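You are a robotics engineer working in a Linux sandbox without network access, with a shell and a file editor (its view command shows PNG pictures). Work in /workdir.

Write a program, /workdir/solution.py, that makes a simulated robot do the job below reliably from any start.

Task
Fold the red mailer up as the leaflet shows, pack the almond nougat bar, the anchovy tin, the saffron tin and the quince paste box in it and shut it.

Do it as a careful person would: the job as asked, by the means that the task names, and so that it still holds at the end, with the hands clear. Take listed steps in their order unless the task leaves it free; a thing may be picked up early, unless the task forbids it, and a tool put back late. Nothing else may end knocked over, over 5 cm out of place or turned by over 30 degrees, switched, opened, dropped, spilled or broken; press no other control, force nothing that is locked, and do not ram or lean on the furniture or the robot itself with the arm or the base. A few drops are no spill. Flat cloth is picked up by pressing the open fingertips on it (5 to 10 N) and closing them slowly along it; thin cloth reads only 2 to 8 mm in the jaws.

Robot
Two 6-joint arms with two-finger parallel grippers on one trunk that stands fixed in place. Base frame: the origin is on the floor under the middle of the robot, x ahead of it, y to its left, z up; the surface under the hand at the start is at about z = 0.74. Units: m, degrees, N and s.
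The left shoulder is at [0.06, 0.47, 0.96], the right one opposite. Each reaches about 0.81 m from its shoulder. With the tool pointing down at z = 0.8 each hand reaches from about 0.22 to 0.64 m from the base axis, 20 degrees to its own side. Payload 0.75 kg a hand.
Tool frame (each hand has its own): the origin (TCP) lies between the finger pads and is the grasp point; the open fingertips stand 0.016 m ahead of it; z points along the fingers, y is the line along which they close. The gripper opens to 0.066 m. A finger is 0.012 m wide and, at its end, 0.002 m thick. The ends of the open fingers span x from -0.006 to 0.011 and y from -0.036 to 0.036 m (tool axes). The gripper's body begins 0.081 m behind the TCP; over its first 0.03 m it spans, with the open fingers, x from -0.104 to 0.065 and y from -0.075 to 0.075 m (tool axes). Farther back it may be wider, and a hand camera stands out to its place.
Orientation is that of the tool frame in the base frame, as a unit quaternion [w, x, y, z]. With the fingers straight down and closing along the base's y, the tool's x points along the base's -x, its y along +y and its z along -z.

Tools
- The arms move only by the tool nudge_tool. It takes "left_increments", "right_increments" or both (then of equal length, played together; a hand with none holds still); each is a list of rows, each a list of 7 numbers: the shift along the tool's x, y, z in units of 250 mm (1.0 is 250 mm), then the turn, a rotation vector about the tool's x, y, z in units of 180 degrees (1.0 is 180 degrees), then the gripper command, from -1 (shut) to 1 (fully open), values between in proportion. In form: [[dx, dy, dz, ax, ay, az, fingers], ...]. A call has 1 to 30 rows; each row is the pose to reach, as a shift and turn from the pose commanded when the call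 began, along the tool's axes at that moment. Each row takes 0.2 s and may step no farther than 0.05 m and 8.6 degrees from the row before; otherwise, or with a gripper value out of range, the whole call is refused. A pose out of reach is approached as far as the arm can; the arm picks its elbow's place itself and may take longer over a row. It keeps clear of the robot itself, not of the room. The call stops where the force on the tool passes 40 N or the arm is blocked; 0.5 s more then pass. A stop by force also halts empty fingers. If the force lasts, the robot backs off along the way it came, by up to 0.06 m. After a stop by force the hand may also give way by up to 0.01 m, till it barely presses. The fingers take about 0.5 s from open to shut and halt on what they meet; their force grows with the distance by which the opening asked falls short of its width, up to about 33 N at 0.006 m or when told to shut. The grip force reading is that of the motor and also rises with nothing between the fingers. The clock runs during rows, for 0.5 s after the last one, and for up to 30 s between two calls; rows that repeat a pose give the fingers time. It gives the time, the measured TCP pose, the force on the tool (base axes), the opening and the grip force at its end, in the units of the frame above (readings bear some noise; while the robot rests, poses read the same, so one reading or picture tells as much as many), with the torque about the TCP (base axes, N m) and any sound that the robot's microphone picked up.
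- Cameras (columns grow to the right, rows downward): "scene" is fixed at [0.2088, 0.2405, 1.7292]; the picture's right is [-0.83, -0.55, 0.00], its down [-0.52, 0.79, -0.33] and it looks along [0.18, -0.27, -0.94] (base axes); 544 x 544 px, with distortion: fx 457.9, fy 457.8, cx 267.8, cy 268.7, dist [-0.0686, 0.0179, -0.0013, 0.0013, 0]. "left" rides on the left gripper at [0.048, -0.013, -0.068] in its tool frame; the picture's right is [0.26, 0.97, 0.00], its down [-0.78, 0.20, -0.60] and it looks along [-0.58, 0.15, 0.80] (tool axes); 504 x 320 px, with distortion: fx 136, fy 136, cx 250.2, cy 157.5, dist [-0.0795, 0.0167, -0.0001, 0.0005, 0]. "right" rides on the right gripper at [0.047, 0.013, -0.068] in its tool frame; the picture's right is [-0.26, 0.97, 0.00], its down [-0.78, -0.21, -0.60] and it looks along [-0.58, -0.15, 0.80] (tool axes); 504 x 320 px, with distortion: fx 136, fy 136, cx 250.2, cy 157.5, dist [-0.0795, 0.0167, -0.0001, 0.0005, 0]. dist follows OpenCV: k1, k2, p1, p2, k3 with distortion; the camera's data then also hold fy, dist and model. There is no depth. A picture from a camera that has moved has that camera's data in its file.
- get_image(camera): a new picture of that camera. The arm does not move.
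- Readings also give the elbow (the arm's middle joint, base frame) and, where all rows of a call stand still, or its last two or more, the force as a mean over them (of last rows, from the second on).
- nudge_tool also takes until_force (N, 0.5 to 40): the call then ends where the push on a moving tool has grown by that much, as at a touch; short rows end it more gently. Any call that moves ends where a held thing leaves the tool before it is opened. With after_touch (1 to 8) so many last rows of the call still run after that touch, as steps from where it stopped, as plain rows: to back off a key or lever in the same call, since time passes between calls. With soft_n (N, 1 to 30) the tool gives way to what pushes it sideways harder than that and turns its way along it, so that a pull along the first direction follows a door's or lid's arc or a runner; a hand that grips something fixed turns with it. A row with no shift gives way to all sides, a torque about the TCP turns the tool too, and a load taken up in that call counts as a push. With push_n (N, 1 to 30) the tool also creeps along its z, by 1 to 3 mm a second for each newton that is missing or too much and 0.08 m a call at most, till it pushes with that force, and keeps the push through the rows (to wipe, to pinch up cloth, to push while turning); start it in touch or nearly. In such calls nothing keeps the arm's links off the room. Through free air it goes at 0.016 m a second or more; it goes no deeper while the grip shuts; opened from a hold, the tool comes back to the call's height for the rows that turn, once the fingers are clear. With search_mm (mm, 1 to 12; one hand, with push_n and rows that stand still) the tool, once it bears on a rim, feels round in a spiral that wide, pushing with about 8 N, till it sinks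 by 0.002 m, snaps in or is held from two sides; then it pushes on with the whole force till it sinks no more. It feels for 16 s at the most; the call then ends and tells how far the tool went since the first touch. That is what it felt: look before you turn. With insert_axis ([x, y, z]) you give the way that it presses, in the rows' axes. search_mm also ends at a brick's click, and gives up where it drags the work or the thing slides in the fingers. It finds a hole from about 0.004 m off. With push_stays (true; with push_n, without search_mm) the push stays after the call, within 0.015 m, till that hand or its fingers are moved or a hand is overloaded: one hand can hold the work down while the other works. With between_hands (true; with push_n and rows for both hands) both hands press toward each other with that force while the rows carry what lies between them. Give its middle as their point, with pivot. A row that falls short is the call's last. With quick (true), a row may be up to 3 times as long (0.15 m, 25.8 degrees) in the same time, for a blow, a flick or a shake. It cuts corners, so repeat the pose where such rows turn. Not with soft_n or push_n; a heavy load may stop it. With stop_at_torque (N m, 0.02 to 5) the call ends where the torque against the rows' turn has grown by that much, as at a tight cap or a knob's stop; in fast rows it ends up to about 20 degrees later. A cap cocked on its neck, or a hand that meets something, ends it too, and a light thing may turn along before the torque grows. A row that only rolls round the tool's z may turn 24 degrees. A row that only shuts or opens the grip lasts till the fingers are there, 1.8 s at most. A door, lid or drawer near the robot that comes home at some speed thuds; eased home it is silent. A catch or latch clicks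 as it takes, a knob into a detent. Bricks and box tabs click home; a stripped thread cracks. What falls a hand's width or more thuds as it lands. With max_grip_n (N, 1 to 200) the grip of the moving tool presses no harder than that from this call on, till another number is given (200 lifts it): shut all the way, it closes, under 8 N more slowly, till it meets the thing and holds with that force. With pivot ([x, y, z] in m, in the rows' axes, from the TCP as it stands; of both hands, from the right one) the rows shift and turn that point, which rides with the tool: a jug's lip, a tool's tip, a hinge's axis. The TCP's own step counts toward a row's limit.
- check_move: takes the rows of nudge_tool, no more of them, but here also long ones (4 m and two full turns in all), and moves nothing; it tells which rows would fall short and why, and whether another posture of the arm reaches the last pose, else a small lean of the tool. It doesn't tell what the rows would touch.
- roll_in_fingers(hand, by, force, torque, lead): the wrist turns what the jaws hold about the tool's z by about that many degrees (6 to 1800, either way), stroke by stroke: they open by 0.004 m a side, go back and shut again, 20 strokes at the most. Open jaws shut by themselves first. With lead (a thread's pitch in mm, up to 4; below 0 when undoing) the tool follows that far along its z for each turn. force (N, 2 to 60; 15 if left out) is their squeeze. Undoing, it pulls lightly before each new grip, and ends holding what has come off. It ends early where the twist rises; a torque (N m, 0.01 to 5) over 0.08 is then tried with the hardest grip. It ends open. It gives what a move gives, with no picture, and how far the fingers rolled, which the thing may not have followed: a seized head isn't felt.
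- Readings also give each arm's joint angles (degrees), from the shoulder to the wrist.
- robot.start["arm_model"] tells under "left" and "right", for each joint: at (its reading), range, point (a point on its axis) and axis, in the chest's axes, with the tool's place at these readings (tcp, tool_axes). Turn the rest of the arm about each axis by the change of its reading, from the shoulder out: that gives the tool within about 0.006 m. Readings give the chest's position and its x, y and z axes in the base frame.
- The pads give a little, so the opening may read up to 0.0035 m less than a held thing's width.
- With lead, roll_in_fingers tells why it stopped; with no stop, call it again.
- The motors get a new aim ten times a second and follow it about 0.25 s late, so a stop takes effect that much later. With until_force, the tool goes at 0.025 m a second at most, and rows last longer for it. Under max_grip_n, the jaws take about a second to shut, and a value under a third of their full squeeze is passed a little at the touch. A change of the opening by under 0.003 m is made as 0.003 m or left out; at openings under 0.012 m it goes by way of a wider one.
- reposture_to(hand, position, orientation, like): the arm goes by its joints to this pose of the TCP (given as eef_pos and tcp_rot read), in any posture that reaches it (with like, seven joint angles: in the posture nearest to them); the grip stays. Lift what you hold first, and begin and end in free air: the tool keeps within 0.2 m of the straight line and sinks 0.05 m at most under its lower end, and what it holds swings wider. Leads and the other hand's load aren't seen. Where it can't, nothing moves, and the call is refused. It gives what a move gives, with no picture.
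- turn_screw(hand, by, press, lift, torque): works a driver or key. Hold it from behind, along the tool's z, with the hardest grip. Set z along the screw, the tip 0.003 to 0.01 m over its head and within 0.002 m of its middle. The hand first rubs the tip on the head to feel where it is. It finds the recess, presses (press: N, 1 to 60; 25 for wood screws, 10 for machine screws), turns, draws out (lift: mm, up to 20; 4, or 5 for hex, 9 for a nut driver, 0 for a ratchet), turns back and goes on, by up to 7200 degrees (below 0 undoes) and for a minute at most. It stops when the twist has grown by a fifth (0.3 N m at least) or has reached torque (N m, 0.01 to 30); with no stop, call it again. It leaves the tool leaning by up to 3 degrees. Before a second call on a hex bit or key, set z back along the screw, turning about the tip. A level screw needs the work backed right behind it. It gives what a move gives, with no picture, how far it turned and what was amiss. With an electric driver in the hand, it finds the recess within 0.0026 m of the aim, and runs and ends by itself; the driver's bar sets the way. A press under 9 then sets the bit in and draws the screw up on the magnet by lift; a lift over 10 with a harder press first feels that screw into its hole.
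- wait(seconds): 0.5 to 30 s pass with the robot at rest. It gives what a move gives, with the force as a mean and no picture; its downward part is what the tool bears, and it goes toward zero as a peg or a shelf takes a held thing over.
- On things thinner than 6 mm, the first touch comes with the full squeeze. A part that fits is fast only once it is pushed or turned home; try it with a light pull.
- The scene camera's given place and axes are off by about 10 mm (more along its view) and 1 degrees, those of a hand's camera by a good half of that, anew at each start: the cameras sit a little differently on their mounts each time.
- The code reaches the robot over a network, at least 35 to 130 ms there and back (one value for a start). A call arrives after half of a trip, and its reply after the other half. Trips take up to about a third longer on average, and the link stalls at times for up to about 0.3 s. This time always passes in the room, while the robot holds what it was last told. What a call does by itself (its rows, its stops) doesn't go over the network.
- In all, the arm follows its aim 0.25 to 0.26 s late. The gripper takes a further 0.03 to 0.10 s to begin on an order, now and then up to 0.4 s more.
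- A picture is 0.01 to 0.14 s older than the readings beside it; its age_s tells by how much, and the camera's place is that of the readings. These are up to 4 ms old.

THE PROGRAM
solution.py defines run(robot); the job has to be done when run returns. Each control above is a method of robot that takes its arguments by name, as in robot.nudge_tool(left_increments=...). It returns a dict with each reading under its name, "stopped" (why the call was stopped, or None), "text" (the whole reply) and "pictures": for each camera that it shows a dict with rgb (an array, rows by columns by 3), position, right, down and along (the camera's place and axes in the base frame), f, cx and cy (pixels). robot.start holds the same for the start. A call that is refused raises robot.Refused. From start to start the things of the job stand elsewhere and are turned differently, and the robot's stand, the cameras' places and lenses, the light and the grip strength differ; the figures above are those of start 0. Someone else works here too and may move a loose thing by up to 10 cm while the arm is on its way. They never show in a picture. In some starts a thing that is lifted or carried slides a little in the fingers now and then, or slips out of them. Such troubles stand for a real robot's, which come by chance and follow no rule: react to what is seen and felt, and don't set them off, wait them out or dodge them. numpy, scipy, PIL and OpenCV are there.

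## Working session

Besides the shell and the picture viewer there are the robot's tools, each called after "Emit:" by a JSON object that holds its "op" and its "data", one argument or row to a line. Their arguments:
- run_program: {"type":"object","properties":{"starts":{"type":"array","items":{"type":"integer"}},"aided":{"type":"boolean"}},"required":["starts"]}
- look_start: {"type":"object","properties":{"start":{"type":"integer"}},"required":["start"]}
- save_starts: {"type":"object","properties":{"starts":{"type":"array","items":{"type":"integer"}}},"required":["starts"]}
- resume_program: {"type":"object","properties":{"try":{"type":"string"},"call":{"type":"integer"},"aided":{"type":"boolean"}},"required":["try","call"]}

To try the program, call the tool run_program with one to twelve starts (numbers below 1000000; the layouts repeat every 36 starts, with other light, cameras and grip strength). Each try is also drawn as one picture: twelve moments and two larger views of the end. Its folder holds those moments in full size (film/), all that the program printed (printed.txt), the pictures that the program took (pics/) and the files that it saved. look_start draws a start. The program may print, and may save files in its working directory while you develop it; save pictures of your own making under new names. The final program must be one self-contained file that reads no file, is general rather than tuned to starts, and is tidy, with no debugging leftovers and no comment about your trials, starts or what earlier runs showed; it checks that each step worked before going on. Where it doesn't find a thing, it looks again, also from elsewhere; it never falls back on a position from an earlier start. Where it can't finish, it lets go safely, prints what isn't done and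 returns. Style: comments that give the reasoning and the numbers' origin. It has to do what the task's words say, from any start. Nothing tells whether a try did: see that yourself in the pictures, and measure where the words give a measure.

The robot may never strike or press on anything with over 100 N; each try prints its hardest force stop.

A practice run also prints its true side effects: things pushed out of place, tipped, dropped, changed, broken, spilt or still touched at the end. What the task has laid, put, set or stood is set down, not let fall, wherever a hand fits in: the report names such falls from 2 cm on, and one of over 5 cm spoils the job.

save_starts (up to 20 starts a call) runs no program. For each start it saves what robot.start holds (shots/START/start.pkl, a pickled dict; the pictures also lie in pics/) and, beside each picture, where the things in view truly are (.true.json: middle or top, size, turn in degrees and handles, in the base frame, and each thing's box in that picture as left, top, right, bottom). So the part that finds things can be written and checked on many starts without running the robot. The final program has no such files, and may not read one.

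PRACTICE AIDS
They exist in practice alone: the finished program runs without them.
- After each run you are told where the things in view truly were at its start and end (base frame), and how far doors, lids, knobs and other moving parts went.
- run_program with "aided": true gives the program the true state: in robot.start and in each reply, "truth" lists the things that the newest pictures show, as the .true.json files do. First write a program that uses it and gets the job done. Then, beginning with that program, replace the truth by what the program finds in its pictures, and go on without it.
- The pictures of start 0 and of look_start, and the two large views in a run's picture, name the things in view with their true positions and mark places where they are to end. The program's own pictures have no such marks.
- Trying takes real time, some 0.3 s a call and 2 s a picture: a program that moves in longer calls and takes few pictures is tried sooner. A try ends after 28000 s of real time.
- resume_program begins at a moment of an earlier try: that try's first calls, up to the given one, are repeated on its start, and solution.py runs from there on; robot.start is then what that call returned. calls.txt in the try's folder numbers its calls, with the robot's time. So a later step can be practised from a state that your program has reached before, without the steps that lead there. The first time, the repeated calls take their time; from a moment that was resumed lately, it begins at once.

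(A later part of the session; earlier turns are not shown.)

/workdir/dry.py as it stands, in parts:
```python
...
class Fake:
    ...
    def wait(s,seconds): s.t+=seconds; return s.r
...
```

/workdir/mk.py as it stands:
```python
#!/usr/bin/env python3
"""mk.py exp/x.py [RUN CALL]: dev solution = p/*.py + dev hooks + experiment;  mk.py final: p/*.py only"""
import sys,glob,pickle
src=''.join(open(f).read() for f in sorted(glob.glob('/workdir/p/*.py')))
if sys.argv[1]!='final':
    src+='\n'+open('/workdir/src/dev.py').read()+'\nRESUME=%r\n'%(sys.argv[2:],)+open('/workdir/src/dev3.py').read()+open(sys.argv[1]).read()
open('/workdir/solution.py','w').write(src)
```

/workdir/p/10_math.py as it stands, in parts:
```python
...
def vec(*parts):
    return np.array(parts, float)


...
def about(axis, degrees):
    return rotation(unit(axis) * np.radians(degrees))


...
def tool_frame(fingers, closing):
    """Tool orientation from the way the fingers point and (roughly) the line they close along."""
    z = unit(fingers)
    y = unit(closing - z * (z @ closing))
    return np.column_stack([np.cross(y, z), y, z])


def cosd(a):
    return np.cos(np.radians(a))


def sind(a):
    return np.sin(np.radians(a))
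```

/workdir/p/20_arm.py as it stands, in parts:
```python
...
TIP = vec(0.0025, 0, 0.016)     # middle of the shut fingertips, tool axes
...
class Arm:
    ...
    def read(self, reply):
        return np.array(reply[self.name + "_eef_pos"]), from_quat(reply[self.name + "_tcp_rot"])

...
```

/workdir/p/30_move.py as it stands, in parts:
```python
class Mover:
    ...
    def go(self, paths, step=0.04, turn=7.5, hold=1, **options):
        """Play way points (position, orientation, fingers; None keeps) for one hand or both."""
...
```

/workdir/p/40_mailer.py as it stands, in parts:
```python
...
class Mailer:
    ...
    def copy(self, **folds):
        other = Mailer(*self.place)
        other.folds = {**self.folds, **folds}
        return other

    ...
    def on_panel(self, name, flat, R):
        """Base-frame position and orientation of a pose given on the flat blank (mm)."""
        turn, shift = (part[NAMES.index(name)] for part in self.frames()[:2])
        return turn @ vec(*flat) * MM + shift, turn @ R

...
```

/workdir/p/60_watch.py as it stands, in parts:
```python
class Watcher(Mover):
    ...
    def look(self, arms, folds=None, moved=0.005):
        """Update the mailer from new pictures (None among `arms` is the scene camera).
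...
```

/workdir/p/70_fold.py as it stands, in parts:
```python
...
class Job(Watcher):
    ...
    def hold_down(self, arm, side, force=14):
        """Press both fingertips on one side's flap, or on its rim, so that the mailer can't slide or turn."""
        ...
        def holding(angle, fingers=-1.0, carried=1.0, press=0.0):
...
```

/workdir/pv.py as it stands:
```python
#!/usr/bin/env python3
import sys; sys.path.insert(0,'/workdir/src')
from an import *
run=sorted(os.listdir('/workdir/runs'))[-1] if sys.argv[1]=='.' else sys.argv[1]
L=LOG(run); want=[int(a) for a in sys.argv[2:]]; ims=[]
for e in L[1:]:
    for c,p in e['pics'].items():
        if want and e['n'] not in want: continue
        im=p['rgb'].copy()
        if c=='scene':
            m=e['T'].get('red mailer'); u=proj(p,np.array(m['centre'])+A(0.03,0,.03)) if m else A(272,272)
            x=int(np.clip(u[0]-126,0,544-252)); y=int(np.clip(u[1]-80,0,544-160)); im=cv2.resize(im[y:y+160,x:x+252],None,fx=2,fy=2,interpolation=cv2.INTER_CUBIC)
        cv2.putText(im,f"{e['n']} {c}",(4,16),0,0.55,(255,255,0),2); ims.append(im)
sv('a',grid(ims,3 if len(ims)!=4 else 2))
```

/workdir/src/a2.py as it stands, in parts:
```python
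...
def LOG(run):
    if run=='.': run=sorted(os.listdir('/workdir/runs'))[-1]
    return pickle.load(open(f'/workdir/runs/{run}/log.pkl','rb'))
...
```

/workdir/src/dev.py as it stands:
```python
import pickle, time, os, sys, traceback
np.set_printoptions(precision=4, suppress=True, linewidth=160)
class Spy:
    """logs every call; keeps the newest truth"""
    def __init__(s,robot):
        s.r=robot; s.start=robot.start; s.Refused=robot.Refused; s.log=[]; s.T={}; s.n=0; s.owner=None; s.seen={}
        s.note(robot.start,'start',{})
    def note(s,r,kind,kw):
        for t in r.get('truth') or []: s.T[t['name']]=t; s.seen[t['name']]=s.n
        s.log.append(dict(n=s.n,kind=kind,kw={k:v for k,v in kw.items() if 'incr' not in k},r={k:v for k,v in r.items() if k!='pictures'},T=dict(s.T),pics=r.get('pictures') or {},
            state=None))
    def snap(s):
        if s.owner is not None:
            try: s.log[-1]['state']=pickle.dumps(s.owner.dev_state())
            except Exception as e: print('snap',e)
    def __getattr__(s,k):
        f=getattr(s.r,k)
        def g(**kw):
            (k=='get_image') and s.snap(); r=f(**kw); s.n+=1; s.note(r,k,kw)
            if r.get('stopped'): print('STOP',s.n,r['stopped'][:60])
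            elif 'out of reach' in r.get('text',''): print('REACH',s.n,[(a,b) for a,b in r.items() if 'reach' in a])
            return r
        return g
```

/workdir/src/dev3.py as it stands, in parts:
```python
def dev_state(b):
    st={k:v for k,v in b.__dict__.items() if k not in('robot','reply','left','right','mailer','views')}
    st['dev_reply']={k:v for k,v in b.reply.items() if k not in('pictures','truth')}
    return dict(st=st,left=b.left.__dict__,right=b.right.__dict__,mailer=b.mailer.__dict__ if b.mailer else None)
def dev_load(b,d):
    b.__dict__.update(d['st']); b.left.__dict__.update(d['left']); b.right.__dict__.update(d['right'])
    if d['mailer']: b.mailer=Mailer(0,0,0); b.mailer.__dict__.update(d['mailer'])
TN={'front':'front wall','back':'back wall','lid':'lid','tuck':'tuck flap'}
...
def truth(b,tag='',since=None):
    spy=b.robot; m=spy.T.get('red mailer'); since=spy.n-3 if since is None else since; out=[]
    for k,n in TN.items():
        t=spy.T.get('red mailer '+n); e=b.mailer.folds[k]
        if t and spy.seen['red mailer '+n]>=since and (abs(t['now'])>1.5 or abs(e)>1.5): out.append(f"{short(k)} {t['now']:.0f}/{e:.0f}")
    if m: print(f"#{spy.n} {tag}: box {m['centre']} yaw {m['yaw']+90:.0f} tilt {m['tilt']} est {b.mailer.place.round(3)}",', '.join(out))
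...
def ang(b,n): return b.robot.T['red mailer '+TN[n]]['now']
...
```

Emit:
{"op": "run_program", "data": {
  "starts": [0,5,13],
  "aided": true
}}

```text
start 0: the program ran to its end; ended at 126 s after 62 calls; force stops 1, the hardest at 40 N; side effects: parcel left back ear is still touched; picture: runs/023_start0/film.png
truly, at the start (base frame, m): red mailer middle [0.35, 0.148, 0.741], turned -80.0 degrees; almond nougat bar middle [0.328, -0.225, 0.752], turned 67.0 degrees; red mailer inside top [0.354, 0.149, 0.743], turned -80.0 degrees; anchovy tin middle [0.4, -0.255, 0.752], turned 67.0 degrees; saffron tin middle [0.476, -0.333, 0.752], turned 157.0 degrees; quince paste box middle [0.508, -0.255, 0.752], turned 157.0 degrees; red mailer right outer wall middle [0.372, 0.023, 0.741], turned to -0.0 degrees (shut 90.0, open 0.0); red mailer right front ear middle [0.286, 0.014, 0.741], turned to -0.0 degrees (shut 90.0, open 0.0); red mailer right wall top middle [0.378, -0.009, 0.741], turned to 0.0 degrees (shut 90.0, open 0.0); red mailer front wall middle [0.264, 0.133, 0.741], turned to 0.0 degrees (shut 90.0, open 0.0); red mailer right back ear middle [0.457, 0.044, 0.741], turned to 0.0 degrees (shut 90.0, open 0.0); red mailer right inner wall middle [0.384, -0.04, 0.741], turned to 0.0 degrees (shut 90.0, open 0.0); red mailer back wall middle [0.437, 0.164, 0.741], turned to -0.0 degrees (shut 90.0, open 0.0); black treats tray middle [0.418, -0.263, 0.746], turned 67.0 degrees; red mailer left outer wall middle [0.328, 0.274, 0.741], turned to -0.0 degrees (shut 90.0, open 0.0); red mailer right lid wing middle [0.542, 0.072, 0.741], turned to 0.0 degrees (shut 90.0, open 0.0)
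truly, at the end (base frame, m): red mailer middle [0.367, 0.174, 0.744], turned -91.0 degrees; almond nougat bar middle [0.328, -0.225, 0.752], turned 67.0 degrees; red mailer inside top [0.371, 0.174, 0.746], turned -91.0 degrees; anchovy tin middle [0.4, -0.255, 0.752], turned 67.0 degrees; saffron tin middle [0.476, -0.333, 0.752], turned 157.0 degrees; quince paste box middle [0.508, -0.255, 0.752], turned 157.0 degrees; red mailer left back ear middle [0.413, 0.291, 0.768], turned to -31.9 degrees (shut 90.0, open 0.0); red mailer left outer wall middle [0.37, 0.301, 0.742], turned to 1.6 degrees (shut 90.0, open 0.0); red mailer left wall top middle [0.371, 0.334, 0.742], turned to 0.0 degrees (shut 90.0, open 0.0); red mailer left lid wing middle [0.33, 0.285, 0.804], turned to 0.0 degrees (shut 90.0, open 0.0); red mailer left inner wall middle [0.371, 0.366, 0.742], turned to 0.0 degrees (shut 90.0, open 0.0); red mailer back wall middle [0.401, 0.174, 0.76], turned to 147.4 degrees (shut 90.0, open 0.0); red mailer left front ear middle [0.283, 0.297, 0.742], turned to 1.5 degrees (shut 90.0, open 0.0); red mailer lid middle [0.328, 0.177, 0.806], turned to 0.3 degrees (shut 90.0, open 0.0); red mailer front wall middle [0.279, 0.176, 0.745], turned to 1.1 degrees (shut 90.0, open 0.0); red mailer tuck flap middle [0.258, 0.18, 0.85], turned to -0.0 degrees (shut 90.0, open 0.0)
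truly, parts that move: red mailer right outer wall turns from 90 (shut) to 0 (open) degrees: -0 at the start, -0 to 0.3 on the way, 0.2 at the end; red mailer right front ear turns from 90 (shut) to 0 (open) degrees: -0 at the start, -0 to 0.3 on the way, 0.3 at the end; red mailer right wall top turns from 90 (shut) to 0 (open) degrees: 0 at the start, -0.2 to 0 on the way, -0.1 at the end; red mailer front wall turns from 90 (shut) to 0 (open) degrees: 0 at the start, 0 to 1.1 on the way, 1.1 at the end; red mailer right back ear turns from 90 (shut) to 0 (open) degrees: 0 at the start, 0 to 0.3 on the way, 0.3 at the end; red mailer right inner wall turns from 90 (shut) to 0 (open) degrees: 0 at the start, 0 to 0.3 on the way, 0.1 at the end; red mailer back wall turns from 90 (shut) to 0 (open) degrees: -0 at the start, -0 to 147.4 on the way, 147.4 at the end; red mailer left outer wall turns from 90 (shut) to 0 (open) degrees: -0 at the start, -0 to 1.6 on the way, 1.6 at the end
#36 start: box [0.35, 0.148, 0.741] yaw 10 tilt 0 est [0.358 0.148 9.466] 
snap Can't pickle <class '<run_path>.Arm'>: import of module '<run_path>' failed
snap Can't pickle <class '<run_path>.Arm'>: import of module '<run_path>' failed
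snap Can't pickle <class '<run_path>.Arm'>: import of module '<run_path>' failed
snap Can't pickle <class '<run_path>.Arm'>: import of module '<run_path>' failed
snap Can't pickle <class '<run_path>.Arm'>: import of module '<run_path>' failed
snap Can't pickle <class '<run_path>.Arm'>: import of module '<run_path>' failed
snap Can't pickle <class '<run_path>.Arm'>: import of module '<run_path>' failed
snap Can't pickle <class '<run_path>.Arm'>: import of module '<run_path>' failed
snap Can't pickle <class '<run_path>.Arm'>: import of module '<run_path>' failed
#48 pushed table 1.7 at [ 75.5 149.3   1.8] aim [ 63.8 139.2   1.5] F [7. 4. 3.]
snap Can't pickle <class '<run_path>.Arm'>: import of module '<run_path>' failed
snap Can't pickle <class '<run_path>.Arm'>: import of module '<run_path>' failed
snap Can't pickle <class '<run_path>.Arm'>: import of module '<run_path>' failed
#51 : box [0.349, 0.148, 0.742] yaw 10 tilt 0 est [0.359 0.149 9.694] LBE 27/26
snap Can't pickle <class '<run_path>.Arm'>: import of module '<run_path>' failed
snap Can't pickle <class '<run_path>.Arm'>: import of module '<run_path>' failed
snap Can't pickle <class '<run_path>.Arm'>: import of module '<run_path>' failed
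snap Can't pickle <class '<run_path>.Arm'>: import of module '<run_path>' failed
snap Can't pickle <class '<run_path>.Arm'>: import of module '<run_path>' failed
width 0.0018
STOP 62 stopped in row 11 (left hand): the force on the tool passed 
FAIL [('main', 1049), ('fold_wall', 889), ('go', 238), ('play', 289)] Failed('stopped in row 11 (left hand): the force on the tool passed its limit at 40 N (the readings are from after the stop); the commanded pose is now the measured one')
real 491

start 5: the program ran to its end; ended at 216 s after 107 calls; force stops 1, the hardest at 40 N; side effects: parcel left front ear is still touched; picture: runs/023_start5/film.png
truly, at the start (base frame, m): red mailer middle [0.344, 0.061, 0.741], turned -80.0 degrees; almond nougat bar middle [0.395, -0.266, 0.752], turned 75.0 degrees; red mailer inside top [0.348, 0.061, 0.743], turned -80.0 degrees; anchovy tin middle [0.47, -0.287, 0.752], turned 75.0 degrees; saffron tin middle [0.555, -0.354, 0.752], turned 165.0 degrees; quince paste box middle [0.577, -0.273, 0.752], turned 165.0 degrees; red mailer back wall middle [0.431, 0.075, 0.741], turned to -0.0 degrees (shut 90.0, open 0.0); red mailer front wall middle [0.258, 0.046, 0.741], turned to 0.0 degrees (shut 90.0, open 0.0); red mailer right outer wall middle [0.365, -0.065, 0.741], turned to -0.0 degrees (shut 90.0, open 0.0); red mailer right back ear middle [0.45, -0.044, 0.741], turned to 0.0 degrees (shut 90.0, open 0.0); red mailer right front ear middle [0.279, -0.073, 0.741], turned to -0.0 degrees (shut 90.0, open 0.0); red mailer left outer wall middle [0.323, 0.186, 0.741], turned to -0.0 degrees (shut 90.0, open 0.0); black treats tray middle [0.489, -0.292, 0.746], turned 75.0 degrees; red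 mailer right wall top middle [0.371, -0.097, 0.741], turned to 0.0 degrees (shut 90.0, open 0.0); red mailer left back ear middle [0.41, 0.194, 0.741], turned to 0.0 degrees (shut 90.0, open 0.0); red mailer left front ear middle [0.239, 0.166, 0.741], turned to -0.0 degrees (shut 90.0, open 0.0)
truly, at the end (base frame, m): red mailer middle [0.41, 0.168, 0.743], turned -109.0 degrees; almond nougat bar middle [0.395, -0.266, 0.752], turned 75.0 degrees; red mailer inside top [0.414, 0.167, 0.745], turned -109.0 degrees; anchovy tin middle [0.47, -0.287, 0.752], turned 75.0 degrees; saffron tin middle [0.555, -0.354, 0.752], turned 165.0 degrees; quince paste box middle [0.577, -0.273, 0.752], turned 165.0 degrees; red mailer left front ear middle [0.408, 0.293, 0.768], turned to -32.7 degrees (shut 90.0, open 0.0); red mailer left outer wall middle [0.452, 0.288, 0.741], turned to 1.0 degrees (shut 90.0, open 0.0); red mailer left wall top middle [0.463, 0.319, 0.742], turned to 0.9 degrees (shut 90.0, open 0.0); red mailer left inner wall middle [0.474, 0.349, 0.743], turned to 1.0 degrees (shut 90.0, open 0.0); red mailer left back ear middle [0.514, 0.26, 0.768], turned to 3.5 degrees (shut 90.0, open 0.0); red mailer front wall middle [0.377, 0.18, 0.759], turned to 147.2 degrees (shut 90.0, open 0.0); red mailer left lid wing middle [0.54, 0.239, 0.851], turned to 0.0 degrees (shut 90.0, open 0.0); red mailer back wall middle [0.475, 0.145, 0.771], turned to 70.0 degrees (shut 90.0, open 0.0); red mailer lid middle [0.504, 0.137, 0.852], turned to 0.0 degrees (shut 90.0, open 0.0); red mailer right front ear middle [0.332, 0.07, 0.769], turned to -23.3 degrees (shut 90.0, open 0.0)
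truly, parts that move: red mailer back wall turns from 90 (shut) to 0 (open) degrees: -0 at the start, -0.1 to 147.5 on the way, 70 at the end; red mailer front wall turns from 90 (shut) to 0 (open) degrees: 0 at the start, -0.6 to 147.2 on the way, 147.2 at the end; red mailer right outer wall turns from 90 (shut) to 0 (open) degrees: -0 at the start, -0 to 0.5 on the way, 0.2 at the end; red mailer right back ear turns from 90 (shut) to 0 (open) degrees: 0 at the start, -9.5 to 0.3 on the way, -9.4 at the end; red mailer right front ear turns from 90 (shut) to 0 (open) degrees: -0 at the start, -23.3 to 0.9 on the way, -23.3 at the end; red mailer left outer wall turns from 90 (shut) to 0 (open) degrees: -0 at the start, -0.9 to 1 on the way, 1 at the end; red mailer right wall top turns from 90 (shut) to 0 (open) degrees: 0 at the start, -0.2 to 0.3 on the way, -0.1 at the end; red mailer left back ear turns from 90 (shut) to 0 (open) degrees: 0 at the start, -27.4 to 59.2 on the way, 3.5 at the end
: import of module '<run_path>' failed
snap Can't pickle <class '<run_path>.Arm'>: import of module '<run_path>' failed
snap Can't pickle <class '<run_path>.Arm'>: import of module '<run_path>' failed
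snap Can't pickle <class '<run_path>.Arm'>: import of module '<run_path>' failed
width 0.0018
#66 peek: box [0.368, 0.176, 0.742] yaw -1 tilt 0 est [0.344 0.056 9.73 ] back 148/0, LBE -27/27
0.0073 [1.4, 3.4, 36.2]
#70 : box [0.315, 0.219, 0.741] yaw -28 tilt 0 est [  0.316   0.214 -28.231] back 77/77, LBE 4/3
#81 drag: box [0.4, 0.173, 0.741] yaw -21 tilt 0 est [  0.401   0.168 -21.406] back 70/70, LBE 4/2
snap Can't pickle <class '<run_path>.Arm'>: import of module '<run_path>' failed
snap Can't pickle <class '<run_path>.Arm'>: import of module '<run_path>' failed
snap Can't pickle <class '<run_path>.Arm'>: import of module '<run_path>' failed
snap Can't pickle <class '<run_path>.Arm'>: import of module '<run_path>' failed
snap Can't pickle <class '<run_path>.Arm'>: import of module '<run_path>' failed
snap Can't pickle <class '<run_path>.Arm'>: import of module '<run_path>' failed
snap Can't pickle <class '<run_path>.Arm'>: import of module '<run_path>' failed
snap Can't pickle <class '<run_path>.Arm'>: import of module '<run_path>' failed
snap Can't pickle <class '<run_path>.Arm'>: import of module '<run_path>' failed
#93 pushed table 1.2 at [-83.8 148.8   1.6] aim [-85.6 136.1   1.9] F [4. 7. 1.]
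snap Can't pickle <class '<run_path>.Arm'>: import of module '<run_path>' failed
snap Can't pickle <class '<run_path>.Arm'>: import of module '<run_path>' failed
snap Can't pickle <class '<run_path>.Arm'>: import of module '<run_path>' failed
#96 : box [0.399, 0.172, 0.742] yaw -20 tilt 0 est [  0.401   0.168 -21.228] LFE 27/26, RBE -9/0
snap Can't pickle <class '<run_path>.Arm'>: import of module '<run_path>' failed
snap Can't pickle <class '<run_path>.Arm'>: import of module '<run_path>' failed
snap Can't pickle <class '<run_path>.Arm'>: import of module '<run_path>' failed
snap Can't pickle <class '<run_path>.Arm'>: import of module '<run_path>' failed
snap Can't pickle <class '<run_path>.Arm'>: import of module '<run_path>' failed
width 0.0018
STOP 107 stopped in row 11 (left hand): the force on the tool passed 
FAIL [('main', 1052), ('fold_wall', 889), ('go', 238), ('play', 289)] Failed('stopped in row 11 (left hand): the force on the tool passed its limit at 40 N (the readings are from after the stop); the commanded pose is now the measured one')
real 917

start 13: the program ran to its end; ended at 214 s after 105 calls; force stops 1, the hardest at 40 N; side effects: parcel left front ear is still touched; picture: runs/023_start13/film.png
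truly, at the start (base frame, m): red mailer middle [0.406, 0.235, 0.741], turned -82.0 degrees; almond nougat bar middle [0.448, -0.284, 0.752], turned 155.0 degrees; red mailer inside top [0.41, 0.236, 0.743], turned -82.0 degrees; anchovy tin middle [0.481, -0.213, 0.752], turned 155.0 degrees; saffron tin middle [0.561, -0.141, 0.752], turned -115.0 degrees; quince paste box middle [0.485, -0.105, 0.752], turned -115.0 degrees; black treats tray middle [0.489, -0.195, 0.746], turned 155.0 degrees; red mailer right front ear middle [0.338, 0.103, 0.741], turned to -0.0 degrees (shut 90.0, open 0.0); red mailer front wall middle [0.319, 0.222, 0.741], turned to 0.0 degrees (shut 90.0, open 0.0); red mailer right outer wall middle [0.425, 0.109, 0.741], turned to -0.0 degrees (shut 90.0, open 0.0); red mailer right wall top middle [0.429, 0.077, 0.741], turned to 0.0 degrees (shut 90.0, open 0.0); red mailer right inner wall middle [0.434, 0.045, 0.741], turned to 0.0 degrees (shut 90.0, open 0.0); red mailer right back ear middle [0.509, 0.128, 0.741], turned to 0.0 degrees (shut 90.0, open 0.0); red mailer left front ear middle [0.303, 0.342, 0.741], turned to -0.0 degrees (shut 90.0, open 0.0); red mailer back wall middle [0.494, 0.248, 0.741], turned to -0.0 degrees (shut 90.0, open 0.0); red mailer left outer wall middle [0.388, 0.361, 0.741], turned to -0.0 degrees (shut 90.0, open 0.0)
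truly, at the end (base frame, m): red mailer middle [0.41, 0.208, 0.743], turned -108.0 degrees; almond nougat bar middle [0.448, -0.284, 0.752], turned 155.0 degrees; red mailer inside top [0.413, 0.207, 0.744], turned -108.0 degrees; anchovy tin middle [0.481, -0.213, 0.752], turned 155.0 degrees; saffron tin middle [0.561, -0.141, 0.752], turned -115.0 degrees; quince paste box middle [0.485, -0.105, 0.752], turned -115.0 degrees; red mailer left front ear middle [0.404, 0.333, 0.768], turned to -32.2 degrees (shut 90.0, open 0.0); red mailer left outer wall middle [0.449, 0.329, 0.741], turned to 0.8 degrees (shut 90.0, open 0.0); red mailer left wall top middle [0.459, 0.36, 0.742], turned to 0.7 degrees (shut 90.0, open 0.0); red mailer left inner wall middle [0.468, 0.39, 0.742], turned to 0.8 degrees (shut 90.0, open 0.0); red mailer left back ear middle [0.511, 0.303, 0.768], turned to 3.2 degrees (shut 90.0, open 0.0); red mailer front wall middle [0.376, 0.219, 0.759], turned to 147.1 degrees (shut 90.0, open 0.0); red mailer left lid wing middle [0.539, 0.282, 0.85], turned to 0.0 degrees (shut 90.0, open 0.0); red mailer back wall middle [0.476, 0.187, 0.77], turned to 69.2 degrees (shut 90.0, open 0.0); red mailer lid middle [0.505, 0.179, 0.851], turned to -0.0 degrees (shut 90.0, open 0.0); red mailer right front ear middle [0.334, 0.108, 0.768], turned to -23.0 degrees (shut 90.0, open 0.0)
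truly, parts that move: red mailer right front ear turns from 90 (shut) to 0 (open) degrees: -0 at the start, -23 to 0.9 on the way, -23 at the end; red mailer front wall turns from 90 (shut) to 0 (open) degrees: 0 at the start, 0 to 147.1 on the way, 147.1 at the end; red mailer right outer wall turns from 90 (shut) to 0 (open) degrees: -0 at the start, -0.2 to 1 on the way, 0 at the end; red mailer right wall top turns from 90 (shut) to 0 (open) degrees: 0 at the start, -0.2 to 0.7 on the way, -0.2 at the end; red mailer right inner wall turns from 90 (shut) to 0 (open) degrees: 0 at the start, 0 to 0.6 on the way, 0.2 at the end; red mailer right back ear turns from 90 (shut) to 0 (open) degrees: 0 at the start, -9.3 to 0.3 on the way, -9.2 at the end; red mailer left front ear turns from 90 (shut) to 0 (open) degrees: -0 at the start, -32.2 to 63.6 on the way, -32.2 at the end; red mailer back wall turns from 90 (shut) to 0 (open) degrees: -0 at the start, -0 to 147.5 on the way, 69.2 at the end
: import of module '<run_path>' failed
snap Can't pickle <class '<run_path>.Arm'>: import of module '<run_path>' failed
snap Can't pickle <class '<run_path>.Arm'>: import of module '<run_path>' failed
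snap Can't pickle <class '<run_path>.Arm'>: import of module '<run_path>' failed
width 0.0018
#64 peek: box [0.373, 0.214, 0.742] yaw 1 tilt 0 est [0.408 0.232 8.565] back 148/0, LBE -28/28
0.0076 [-0.8, 3.0, 39.8]
#68 : box [0.318, 0.254, 0.741] yaw -25 tilt 0 est [  0.32    0.251 -25.289] back 76/77, LBE 4/4
#79 drag: box [0.401, 0.213, 0.741] yaw -20 tilt 0 est [  0.402   0.21  -20.207] back 69/70, LBE 3/4
snap Can't pickle <class '<run_path>.Arm'>: import of module '<run_path>' failed
snap Can't pickle <class '<run_path>.Arm'>: import of module '<run_path>' failed
snap Can't pickle <class '<run_path>.Arm'>: import of module '<run_path>' failed
snap Can't pickle <class '<run_path>.Arm'>: import of module '<run_path>' failed
snap Can't pickle <class '<run_path>.Arm'>: import of module '<run_path>' failed
snap Can't pickle <class '<run_path>.Arm'>: import of module '<run_path>' failed
snap Can't pickle <class '<run_path>.Arm'>: import of module '<run_path>' failed
snap Can't pickle <class '<run_path>.Arm'>: import of module '<run_path>' failed
snap Can't pickle <class '<run_path>.Arm'>: import of module '<run_path>' failed
#91 pushed table 1.2 at [-83.  149.5   1.5] aim [-83.8 137.1   0.8] F [0. 8. 3.]
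snap Can't pickle <class '<run_path>.Arm'>: import of module '<run_path>' failed
snap Can't pickle <class '<run_path>.Arm'>: import of module '<run_path>' failed
snap Can't pickle <class '<run_path>.Arm'>: import of module '<run_path>' failed
#94 : box [0.4, 0.213, 0.742] yaw -20 tilt 0 est [  0.401   0.21  -19.859] LFE 29/28, RBE -9/0
snap Can't pickle <class '<run_path>.Arm'>: import of module '<run_path>' failed
snap Can't pickle <class '<run_path>.Arm'>: import of module '<run_path>' failed
snap Can't pickle <class '<run_path>.Arm'>: import of module '<run_path>' failed
snap Can't pickle <class '<run_path>.Arm'>: import of module '<run_path>' failed
snap Can't pickle <class '<run_path>.Arm'>: import of module '<run_path>' failed
width 0.0018
STOP 105 stopped in row 11 (left hand): the force on the tool passed 
FAIL [('main', 1052), ('fold_wall', 889), ('go', 238), ('play', 289)] Failed('stopped in row 11 (left hand): the force on the tool passed its limit at 40 N (the readings are from after the stop); the commanded pose is now the measured one')
real 901
```

```bash
cd /workdir && cat > /tmp/t4.py <<'E'
exec(open('/workdir/src/a2.py').read())
L=LOG('023_start5')
for e in L:
    if 62<=e['n']<=82:
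        T=e['T']; r=e['r']; print(e['n'],e['kind'],T['red mailer']['centre'],T['red mailer']['yaw']+90,'back',T['red mailer back wall']['now'],'lid',T.get('red mailer lid',{}).get('now'),r.get('left_eef_pos'),r.get('left_wrist_force'),r.get('left_grip_width'))
E
python3 /tmp/t4.py; python3 pv.py 023_start5 65 66 69 70 80 81
```

```text
62 nudge_tool [0.342, 0.059, 0.742] 10.0 back -0.1 lid 0.1 [0.4258, 0.1911, 0.7672] [-0.6, -0.4, 4.1] 0.0018
63 nudge_tool [0.364, 0.176, 0.742] -2.0 back 118.9 lid -0.0 [0.4261, 0.2973, 0.7887] [-2.3, 0.4, -3.2] 0.0018
64 nudge_tool [0.368, 0.176, 0.742] -1.0 back 147.1 lid 0.1 [0.4061, 0.302, 0.7756] [1.4, 3.4, 36.2] 0.0073
65 get_image [0.368, 0.176, 0.742] -1.0 back 147.3 lid 0.1 None None None
66 get_image [0.368, 0.176, 0.742] -1.0 back 147.5 lid 0.1 None None None
67 nudge_tool [0.321, 0.213, 0.759] -32.0 back 109.8 lid 0.2 [0.4295, 0.3006, 0.7876] [1.0, 0.5, 2.9] 0.0018
68 nudge_tool [0.315, 0.219, 0.741] -28.0 back 76.8 lid 0.4 [0.4395, 0.3534, 0.9146] [-0.9, -0.9, -7.8] 0.0661
69 get_image [0.315, 0.219, 0.741] -28.0 back 76.8 lid 0.4 None None None
70 get_image [0.315, 0.219, 0.741] -28.0 back 76.8 lid 0.4 None None None
71 reposture_to [0.315, 0.219, 0.741] -28.0 back 76.8 lid 0.4 [0.2608, 0.4826, 0.9283] [7.4, 1.7, 0.2] 0.0661
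72 nudge_tool [0.315, 0.219, 0.741] -28.0 back 76.8 lid 0.4 [0.2594, 0.482, 0.9286] [4.3, 0.2, -0.3] 0.028
73 nudge_tool [0.315, 0.219, 0.741] -28.0 back 76.8 lid 0.4 [0.2952, 0.2299, 0.8274] [-7.3, 5.2, 1.0] 0.028
74 nudge_tool [0.315, 0.219, 0.741] -28.0 back 76.8 lid 0.4 [0.2978, 0.2294, 0.7715] [1.4, -2.3, 2.7] 0.028
75 nudge_tool [0.315, 0.219, 0.741] -28.0 back 76.7 lid 0.4 [0.2977, 0.2302, 0.7591] [-0.8, 0.5, 15.9] 0.0276
76 nudge_tool [0.398, 0.174, 0.741] -21.0 back 70.1 lid -0.0 [0.3832, 0.1806, 0.7592] [-12.6, 7.7, 16.9] 0.0269
77 nudge_tool [0.4, 0.173, 0.741] -21.0 back 70.0 lid -0.0 [0.3849, 0.1799, 0.7679] [2.6, -1.4, -6.1] 0.028
78 nudge_tool [0.4, 0.173, 0.741] -21.0 back 70.0 lid -0.0 [0.346, 0.1928, 0.8792] [10.4, -7.8, -2.2] 0.0661
79 get_image [0.4, 0.173, 0.741] -21.0 back 70.0 lid -0.0 None None None
80 get_image [0.4, 0.173, 0.741] -21.0 back 70.0 lid -0.0 None None None
81 nudge_tool [0.4, 0.173, 0.741] -21.0 back 70.0 lid -0.0 [0.3432, 0.3907, 0.9092] [8.9, -3.3, -1.2] 0.0661
82 nudge_tool [0.4, 0.173, 0.741] -21.0 back 70.0 lid -0.0 [0.3428, 0.391, 0.9088] [8.1, -2.7, -1.6] 0.0661
```

View /workdir/v/a.png

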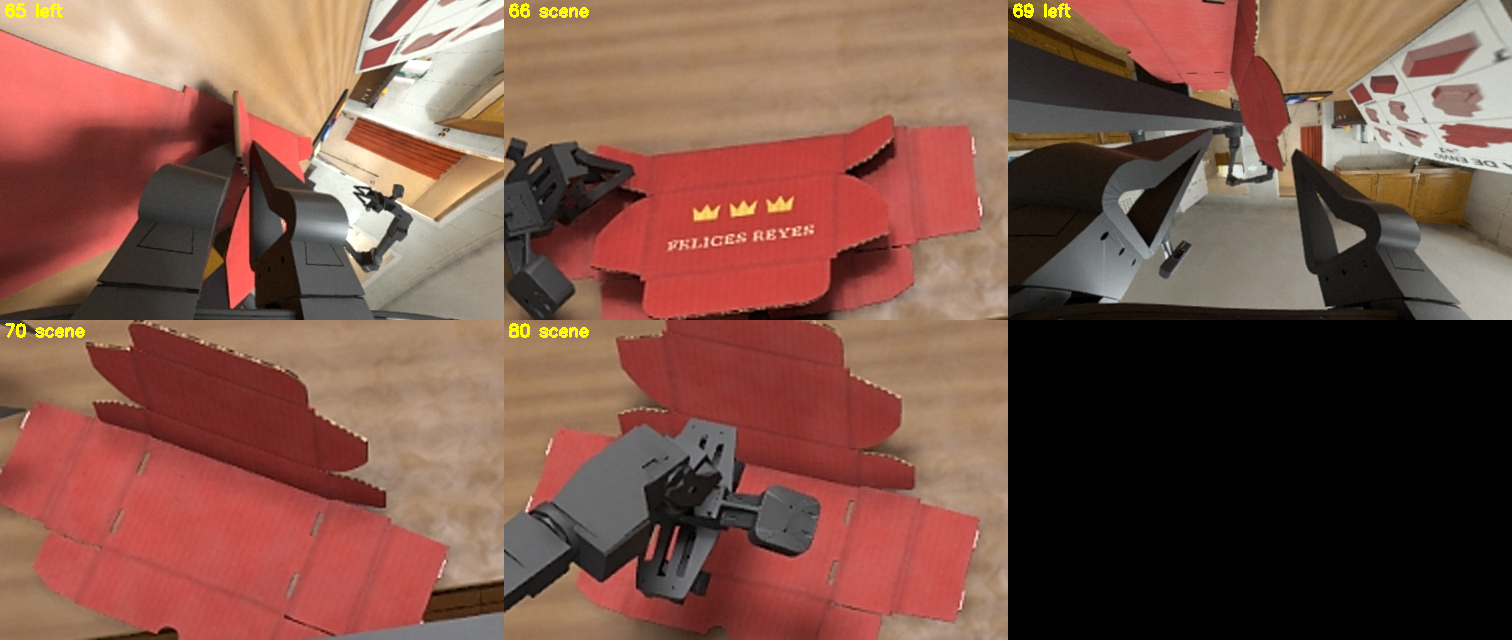

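```bash
cd /workdir && python3 - <<'E'
s=open('src/dev3.py').read()
s=s.replace("    st['dev_reply']=","    st['holding']=b.holding.name if getattr(b,'holding',None) else None\n    st['dev_reply']=")
s=s.replace("    if d['mailer']:","    b.holding=getattr(b,b.holding) if getattr(b,'holding',None) else None\n    if d['mailer']:")
open('src/dev3.py','w').write(s)
E
cat > exp/g2.py <<'E'
def main(b):
    L,Rr=b.left,b.right; k=1; ear='left back ear'; grip=tool_frame(-Y*cosd(20)-X*sind(20),-Z)
    def H(w,e,f=-1,up=0):
        p,R=b.mailer.copy(**{'back':w,ear:e}).on_panel(ear,(92,112,0),grip); return p-R@TIP+Z*up,R,f
    def tell(t): print(t,'back',ang(b,'back'),'ear',ang(b,ear),b.robot.T['red mailer']['centre'],b.robot.T['red mailer']['yaw']+90,b.reply['left_wrist_force'],b.reply['left_grip_width'])
    b.mailer.place=vec(.37,.17,0)
    b.go({L:[H(150,-33)]}); tell('150')
    b.robot.wait(seconds=12); b.go({L:[H(150,-33)]}); tell('waited')
    b.go({L:[H(135,-20,-1,.002),H(120,-3,-1,.004),H(100,3,-1,.006),H(85,3,-1,.006)]}); tell('85')
    b.go({L:[H(85,3,-.7,.006),H(85,3,-.3,.006)]},hold=2); tell('released')
    b.mailer.folds.update({'back':77,ear:3}); b.look([L,None],{'back':8,ear:10},.02); truth(b)
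    b.hold_down(Rr,'right')
    for w in(68,58,110,125):
        r=ang(b,'back'); e=ang(b,ear)
        b.go({L:[H(r,e,-.3,.002),H(r,e,-1,.002)]},hold=2); b.go({L:[H(w,e,-1,.002)]},turn=5); tell(f'to {w}')
        r=r+(w>100)*10
        b.go({L:[H(r+(w-r)*.3,e,-1,.002),H(r+(w-r)*.3,e,-.7,.002),H(r+(w-r)*.3,e,-.1,.002)]},hold=2,turn=5); tell(' rest')
E
python3 mk.py exp/g2.py 023_start5 66; cat exp/e6.py exp/e7.py | cut -c1-220
```

```text
def main(b):
    b.c=A(.348,.063,.74); b.M=Rz(8)
    RL=Rx(-25)@DOWN; FA=A(0,.033,.016)
    L=lambda x,y,z: b.W(x,y,z,RL,1,FA)
    def arc(a,r,o=0): a=np.radians(a); return L(85,95+r*np.cos(a)+o*np.sin(a),3.5+r*np.sin(a)-o*np.cos(a))
    b.go(left=[L(85,160,40),L(85,160,7),L(85,146,7),L(85,138,9),arc(20,40),arc(40,40),arc(60,40)],step=.015); b.angles(('left',))
    if b.T['red mailer left back ear']['now']<45: return
    for top in (90,120,150):
        b.go(left=[arc(a,40,2) for a in np.arange(60,top+1,10)],step=.02); b.sh('left',top,FA); b.angles(('left',))
        b.go(left=[arc(a,40,2) for a in np.arange(top,39,-20)],step=.02); b.angles(('left',))
    b.wait(8); b.angles(('left',))
def main(b):
    p=b.robot.start['pictures']['right']; Rt=b.rot('right'); cp=Rt.T@(p['position']-b.pos('right')); cR=Rt.T@np.column_stack([p['right'],p['down'],p['along']])
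    u,_,v=np.linalg.svd(cR); cR=u@v
    b.repost('right',A(.35,-.3,1.0),DOWN); b.qd['right']=b.K['right'].ik(A(.35,-.3,1.0),DOWN,b.q('right'))[0]
    R=frame([0,1,-0.25],[1,0,0]); 
    if R[2,0]<0: R=frame([0,1,-0.25],[-1,0,0])
    b.go(right=(A(.36,-.10,.93),R,1),left=(A(.36,.10,.86),DOWN,1),step=.04,turn=7.5)
    for a in (0,45,90,135,-45,-90):
        b.go(left=(A(.36,.08,.86),Rz(a)@DOWN,1),turn=7.5); b.pic('right')
    b.pic('scene')
```

Emit:
{"op": "resume_program", "data": {
  "try": "023_start5",
  "call": 66,
  "aided": true
}}

```text
start 5: the program ran to its end; ended at 184 s after 22 calls; force stops 0; side effects: parcel left back ear is still touched; parcel right inner is still touched; picture: runs/024_start5/film.png
truly, at the start (base frame, m): red mailer middle [0.344, 0.061, 0.741], turned -80.0 degrees; almond nougat bar middle [0.395, -0.266, 0.752], turned 75.0 degrees; red mailer inside top [0.348, 0.061, 0.743], turned -80.0 degrees; anchovy tin middle [0.47, -0.287, 0.752], turned 75.0 degrees; saffron tin middle [0.555, -0.354, 0.752], turned 165.0 degrees; quince paste box middle [0.577, -0.273, 0.752], turned 165.0 degrees; red mailer back wall middle [0.431, 0.075, 0.741], turned to -0.0 degrees (shut 90.0, open 0.0); red mailer front wall middle [0.258, 0.046, 0.741], turned to 0.0 degrees (shut 90.0, open 0.0); red mailer right outer wall middle [0.365, -0.065, 0.741], turned to -0.0 degrees (shut 90.0, open 0.0); red mailer right back ear middle [0.45, -0.044, 0.741], turned to 0.0 degrees (shut 90.0, open 0.0); red mailer right front ear middle [0.279, -0.073, 0.741], turned to -0.0 degrees (shut 90.0, open 0.0); red mailer left outer wall middle [0.323, 0.186, 0.741], turned to -0.0 degrees (shut 90.0, open 0.0);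 black treats tray middle [0.489, -0.292, 0.746], turned 75.0 degrees; red mailer right wall top middle [0.371, -0.097, 0.741], turned to 0.0 degrees (shut 90.0, open 0.0); red mailer left back ear middle [0.41, 0.194, 0.741], turned to 0.0 degrees (shut 90.0, open 0.0); red mailer left front ear middle [0.239, 0.166, 0.741], turned to -0.0 degrees (shut 90.0, open 0.0)
truly, at the end (base frame, m): red mailer middle [0.37, 0.177, 0.742], turned -91.0 degrees; almond nougat bar middle [0.395, -0.266, 0.752], turned 75.0 degrees; red mailer inside top [0.374, 0.176, 0.743], turned -91.0 degrees; anchovy tin middle [0.47, -0.287, 0.752], turned 75.0 degrees; saffron tin middle [0.555, -0.354, 0.752], turned 165.0 degrees; quince paste box middle [0.577, -0.273, 0.752], turned 165.0 degrees; red mailer left back ear middle [0.432, 0.296, 0.769], turned to 4.9 degrees (shut 90.0, open 0.0); red mailer right inner wall middle [0.367, -0.015, 0.741], turned to 0.3 degrees (shut 90.0, open 0.0); red mailer right wall top middle [0.367, 0.017, 0.741], turned to -0.2 degrees (shut 90.0, open 0.0); red mailer right outer wall middle [0.368, 0.049, 0.742], turned to 0.0 degrees (shut 90.0, open 0.0); red mailer left outer wall middle [0.373, 0.304, 0.742], turned to 0.0 degrees (shut 90.0, open 0.0); red mailer left wall top middle [0.373, 0.336, 0.742], turned to 0.3 degrees (shut 90.0, open 0.0); red mailer left lid wing middle [0.453, 0.283, 0.856], turned to 0.0 degrees (shut 90.0, open 0.0); red mailer right back ear middle [0.434, 0.055, 0.769], turned to -8.3 degrees (shut 90.0, open 0.0); red mailer left inner wall middle [0.374, 0.368, 0.742], turned to 0.1 degrees (shut 90.0, open 0.0); red mailer right front ear middle [0.282, 0.057, 0.742], turned to 0.2 degrees (shut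 90.0, open 0.0)
truly, parts that move: red mailer back wall turns from 90 (shut) to 0 (open) degrees: -0 at the start, -0 to 147.4 on the way, 80.8 at the end; red mailer front wall turns from 90 (shut) to 0 (open) degrees: 0 at the start, 0 to 1.3 on the way, 0.8 at the end; red mailer right outer wall turns from 90 (shut) to 0 (open) degrees: -0 at the start, -3 to -0 on the way, 0 at the end; red mailer right back ear turns from 90 (shut) to 0 (open) degrees: 0 at the start, -9.4 to 0.2 on the way, -8.3 at the end; red mailer right front ear turns from 90 (shut) to 0 (open) degrees: -0 at the start, -0 to 0.2 on the way, 0.2 at the end; red mailer left outer wall turns from 90 (shut) to 0 (open) degrees: -0 at the start, -3.2 to 2.7 on the way, 0 at the end; red mailer right wall top turns from 90 (shut) to 0 (open) degrees: 0 at the start, -0.3 to 1.1 on the way, -0.2 at the end; red mailer left back ear turns from 90 (shut) to 0 (open) degrees: 0 at the start, -26.7 to 59.2 on the way, 4.9 at the end
150 back 142.8 ear -24.5 [0.339, 0.185, 0.742] -14.0 [-7.6, -1.1, 5.9] 0.0018
waited back 142.6 ear -24.6 [0.339, 0.185, 0.741] -14.0 [-4.4, -0.7, 4.8] 0.0018
85 back 87.1 ear 6.2 [0.367, 0.172, 0.777] -2.0 [-7.8, 0.0, 6.6] 0.0018
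released back 80.8 ear 3.9 [0.368, 0.177, 0.741] 0.0 [-0.4, 0.5, -1.2] 0.0231
#73 : box [0.368, 0.177, 0.741] yaw 0 tilt 0 est [ 0.372  0.171 -1.186] back 81/81, LBE 4/4
to 68 back 80.8 ear 3.1 [0.368, 0.177, 0.742] 0.0 [-9.4, 0.7, 8.5] 0.0018
 rest back 80.8 ear 2.6 [0.368, 0.177, 0.742] 0.0 [6.2, 0.3, -8.4] 0.0297
to 58 back 80.8 ear 2.3 [0.369, 0.177, 0.742] -1.0 [-9.5, 0.7, 6.1] 0.0018
 rest back 80.8 ear 2.0 [0.369, 0.177, 0.742] -1.0 [8.2, -0.4, -7.7] 0.0297
to 110 back 80.8 ear 1.5 [0.369, 0.177, 0.742] -1.0 [3.5, -0.6, 0.2] 0.0018
 rest back 80.8 ear 3.9 [0.369, 0.177, 0.742] -1.0 [-6.8, 0.5, 5.4] 0.0294
to 125 back 80.8 ear 4.6 [0.371, 0.176, 0.745] -1.0 [1.5, -1.3, 16.5] 0.0024
 rest back 80.8 ear 4.9 [0.37, 0.177, 0.742] -1.0 [-4.1, 0.1, -3.0] 0.0297
real 374
```

```bash
cd /workdir && cat > /tmp/t4.py <<'E'
exec(open('/workdir/src/a2.py').read())
L=LOG('024_start5')
for e in L:
    tr={t['name']:t for t in e['r'].get('truth') or []}; w=tr.get('red mailer left lid wing'); m=tr.get('red mailer')
    if w and m:
        d=about(Z,-(m['yaw']+90))@(np.array(w['centre'])-m['centre']); print(e['n'],e['kind'],list(e['pics']),round(e['r'].get('time',0)),m['centre'],m['tilt'],'wall~',np.degrees(np.arctan2(d[2],d[0]-.059)).round(1),w['axis'])
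E
python3 /tmp/t4.py
```

```text
66 start ['scene'] 131 [0.366, 0.176, 0.742] 0 wall~ 147.6 [-0.84, 0.03, 0.54]
67 nudge_tool [] 132 [0.339, 0.185, 0.742] 0 wall~ 143.1 [-0.78, 0.19, 0.6]
68 wait [] 145 [0.339, 0.185, 0.741] 0 wall~ 142.4 [-0.77, 0.2, 0.6]
69 nudge_tool [] 146 [0.339, 0.185, 0.741] 0 wall~ 142.4 [-0.77, 0.2, 0.6]
70 nudge_tool [] 149 [0.367, 0.172, 0.777] 14 wall~ 85.8 [0.06, 0.24, 0.97]
71 nudge_tool [] 151 [0.368, 0.177, 0.741] 0 wall~ 80.2 [0.16, 0.0, 0.99]
72 get_image ['left'] 0 [0.368, 0.177, 0.741] 0 wall~ 80.2 [0.16, 0.0, 0.99]
73 get_image ['scene'] 0 [0.368, 0.177, 0.741] 0 wall~ 80.2 [0.16, 0.0, 0.99]
74 nudge_tool [] 156 [0.368, 0.177, 0.741] 0 wall~ 80.2 [0.16, 0.0, 0.99]
75 nudge_tool [] 157 [0.368, 0.177, 0.741] 0 wall~ 80.2 [0.16, 0.0, 0.99]
76 nudge_tool [] 160 [0.368, 0.177, 0.742] 0 wall~ 80.1 [0.16, 0.0, 0.99]
77 nudge_tool [] 161 [0.368, 0.177, 0.742] 0 wall~ 79.6 [0.17, 0.0, 0.99]
78 nudge_tool [] 163 [0.368, 0.177, 0.742] 0 wall~ 67.2 [0.38, 0.0, 0.93]
79 nudge_tool [] 165 [0.368, 0.177, 0.742] 0 wall~ 73.0 [0.28, 0.0, 0.96]
80 nudge_tool [] 166 [0.369, 0.177, 0.742] 0 wall~ 80.5 [0.17, 0.0, 0.99]
81 nudge_tool [] 168 [0.369, 0.177, 0.742] 0 wall~ 58.1 [0.53, 0.0, 0.85]
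82 nudge_tool [] 171 [0.369, 0.177, 0.742] 0 wall~ 70.9 [0.33, 0.0, 0.94]
83 nudge_tool [] 173 [0.369, 0.177, 0.742] 0 wall~ 80.6 [0.16, 0.0, 0.99]
84 nudge_tool [] 175 [0.369, 0.177, 0.742] 0 wall~ 104.3 [-0.17, 0.0, 0.98]
85 nudge_tool [] 177 [0.369, 0.177, 0.742] 0 wall~ 80.0 [0.18, 0.0, 0.98]
86 nudge_tool [] 179 [0.369, 0.177, 0.742] 0 wall~ 80.5 [0.18, 0.0, 0.98]
87 nudge_tool [] 182 [0.371, 0.176, 0.745] 0 wall~ 107.3 [-0.07, 0.0, 1.0]
88 nudge_tool [] 184 [0.37, 0.177, 0.742] 0 wall~ 79.0 [0.26, 0.0, 0.96]
```

```bash
cd /workdir && cat >> src/dev3.py <<'E'
def wall_of(b,n='left lid wing'):
    T=b.robot.T; m=T['red mailer']; a=about(Z,-(m['yaw']+90))@np.array(T['red mailer '+n]['axis']); return round(np.degrees(np.arctan2(np.hypot(a[1],a[2]),a[0])),1)
E
cat > exp/g2.py <<'E'
def main(b):
    L,Rr=b.left,b.right; k=1; ear='left back ear'; grip=tool_frame(-Y*cosd(20)-X*sind(20),-Z)
    def H(w,e,f=-1,up=0):
        p,R=b.mailer.copy(**{'back':w,ear:e}).on_panel(ear,(92,112,0),grip); return p-R@TIP+Z*up,R,f
    def tell(t): m=b.robot.T['red mailer']; print(t,'back',wall_of(b),'ear',ang(b,ear),m['centre'],m['yaw']+90,m['tilt'],b.reply['left_wrist_force'],b.reply['left_grip_width'])
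    b.mailer.place=vec(.37,.17,0)
    for hold in(0,1,60):
        if hold:
            b.go({L:[H(78,3,-.3,.003),H(78,3,-1,.003)]},hold=2)
            b.go({L:[H(100,3,-1,.003),H(120,-3,-1,.002),H(135,-18),H(152,-30)]}); tell('up')
            for i in range(hold//30): b.robot.wait(seconds=30)
            b.go({L:[H(152,-30)]}); tell('waited')
        b.go({L:[H(135,-18,-1,.002),H(120,-3,-1,.003),H(100,3,-1,.003),H(90,3,-1,.003)]}); tell('90')
        b.go({L:[H(88,3,-.8,.003),H(85,3,-.6,.003),H(80,3,-.3,.003)]},hold=2); tell('released')
        b.mailer.folds.update({'back':77,ear:3}); b.look([L,None],{'back':8,ear:10},.02); truth(b)
E
python3 mk.py exp/g2.py 023_start5 66
```

```text
(no output)
```

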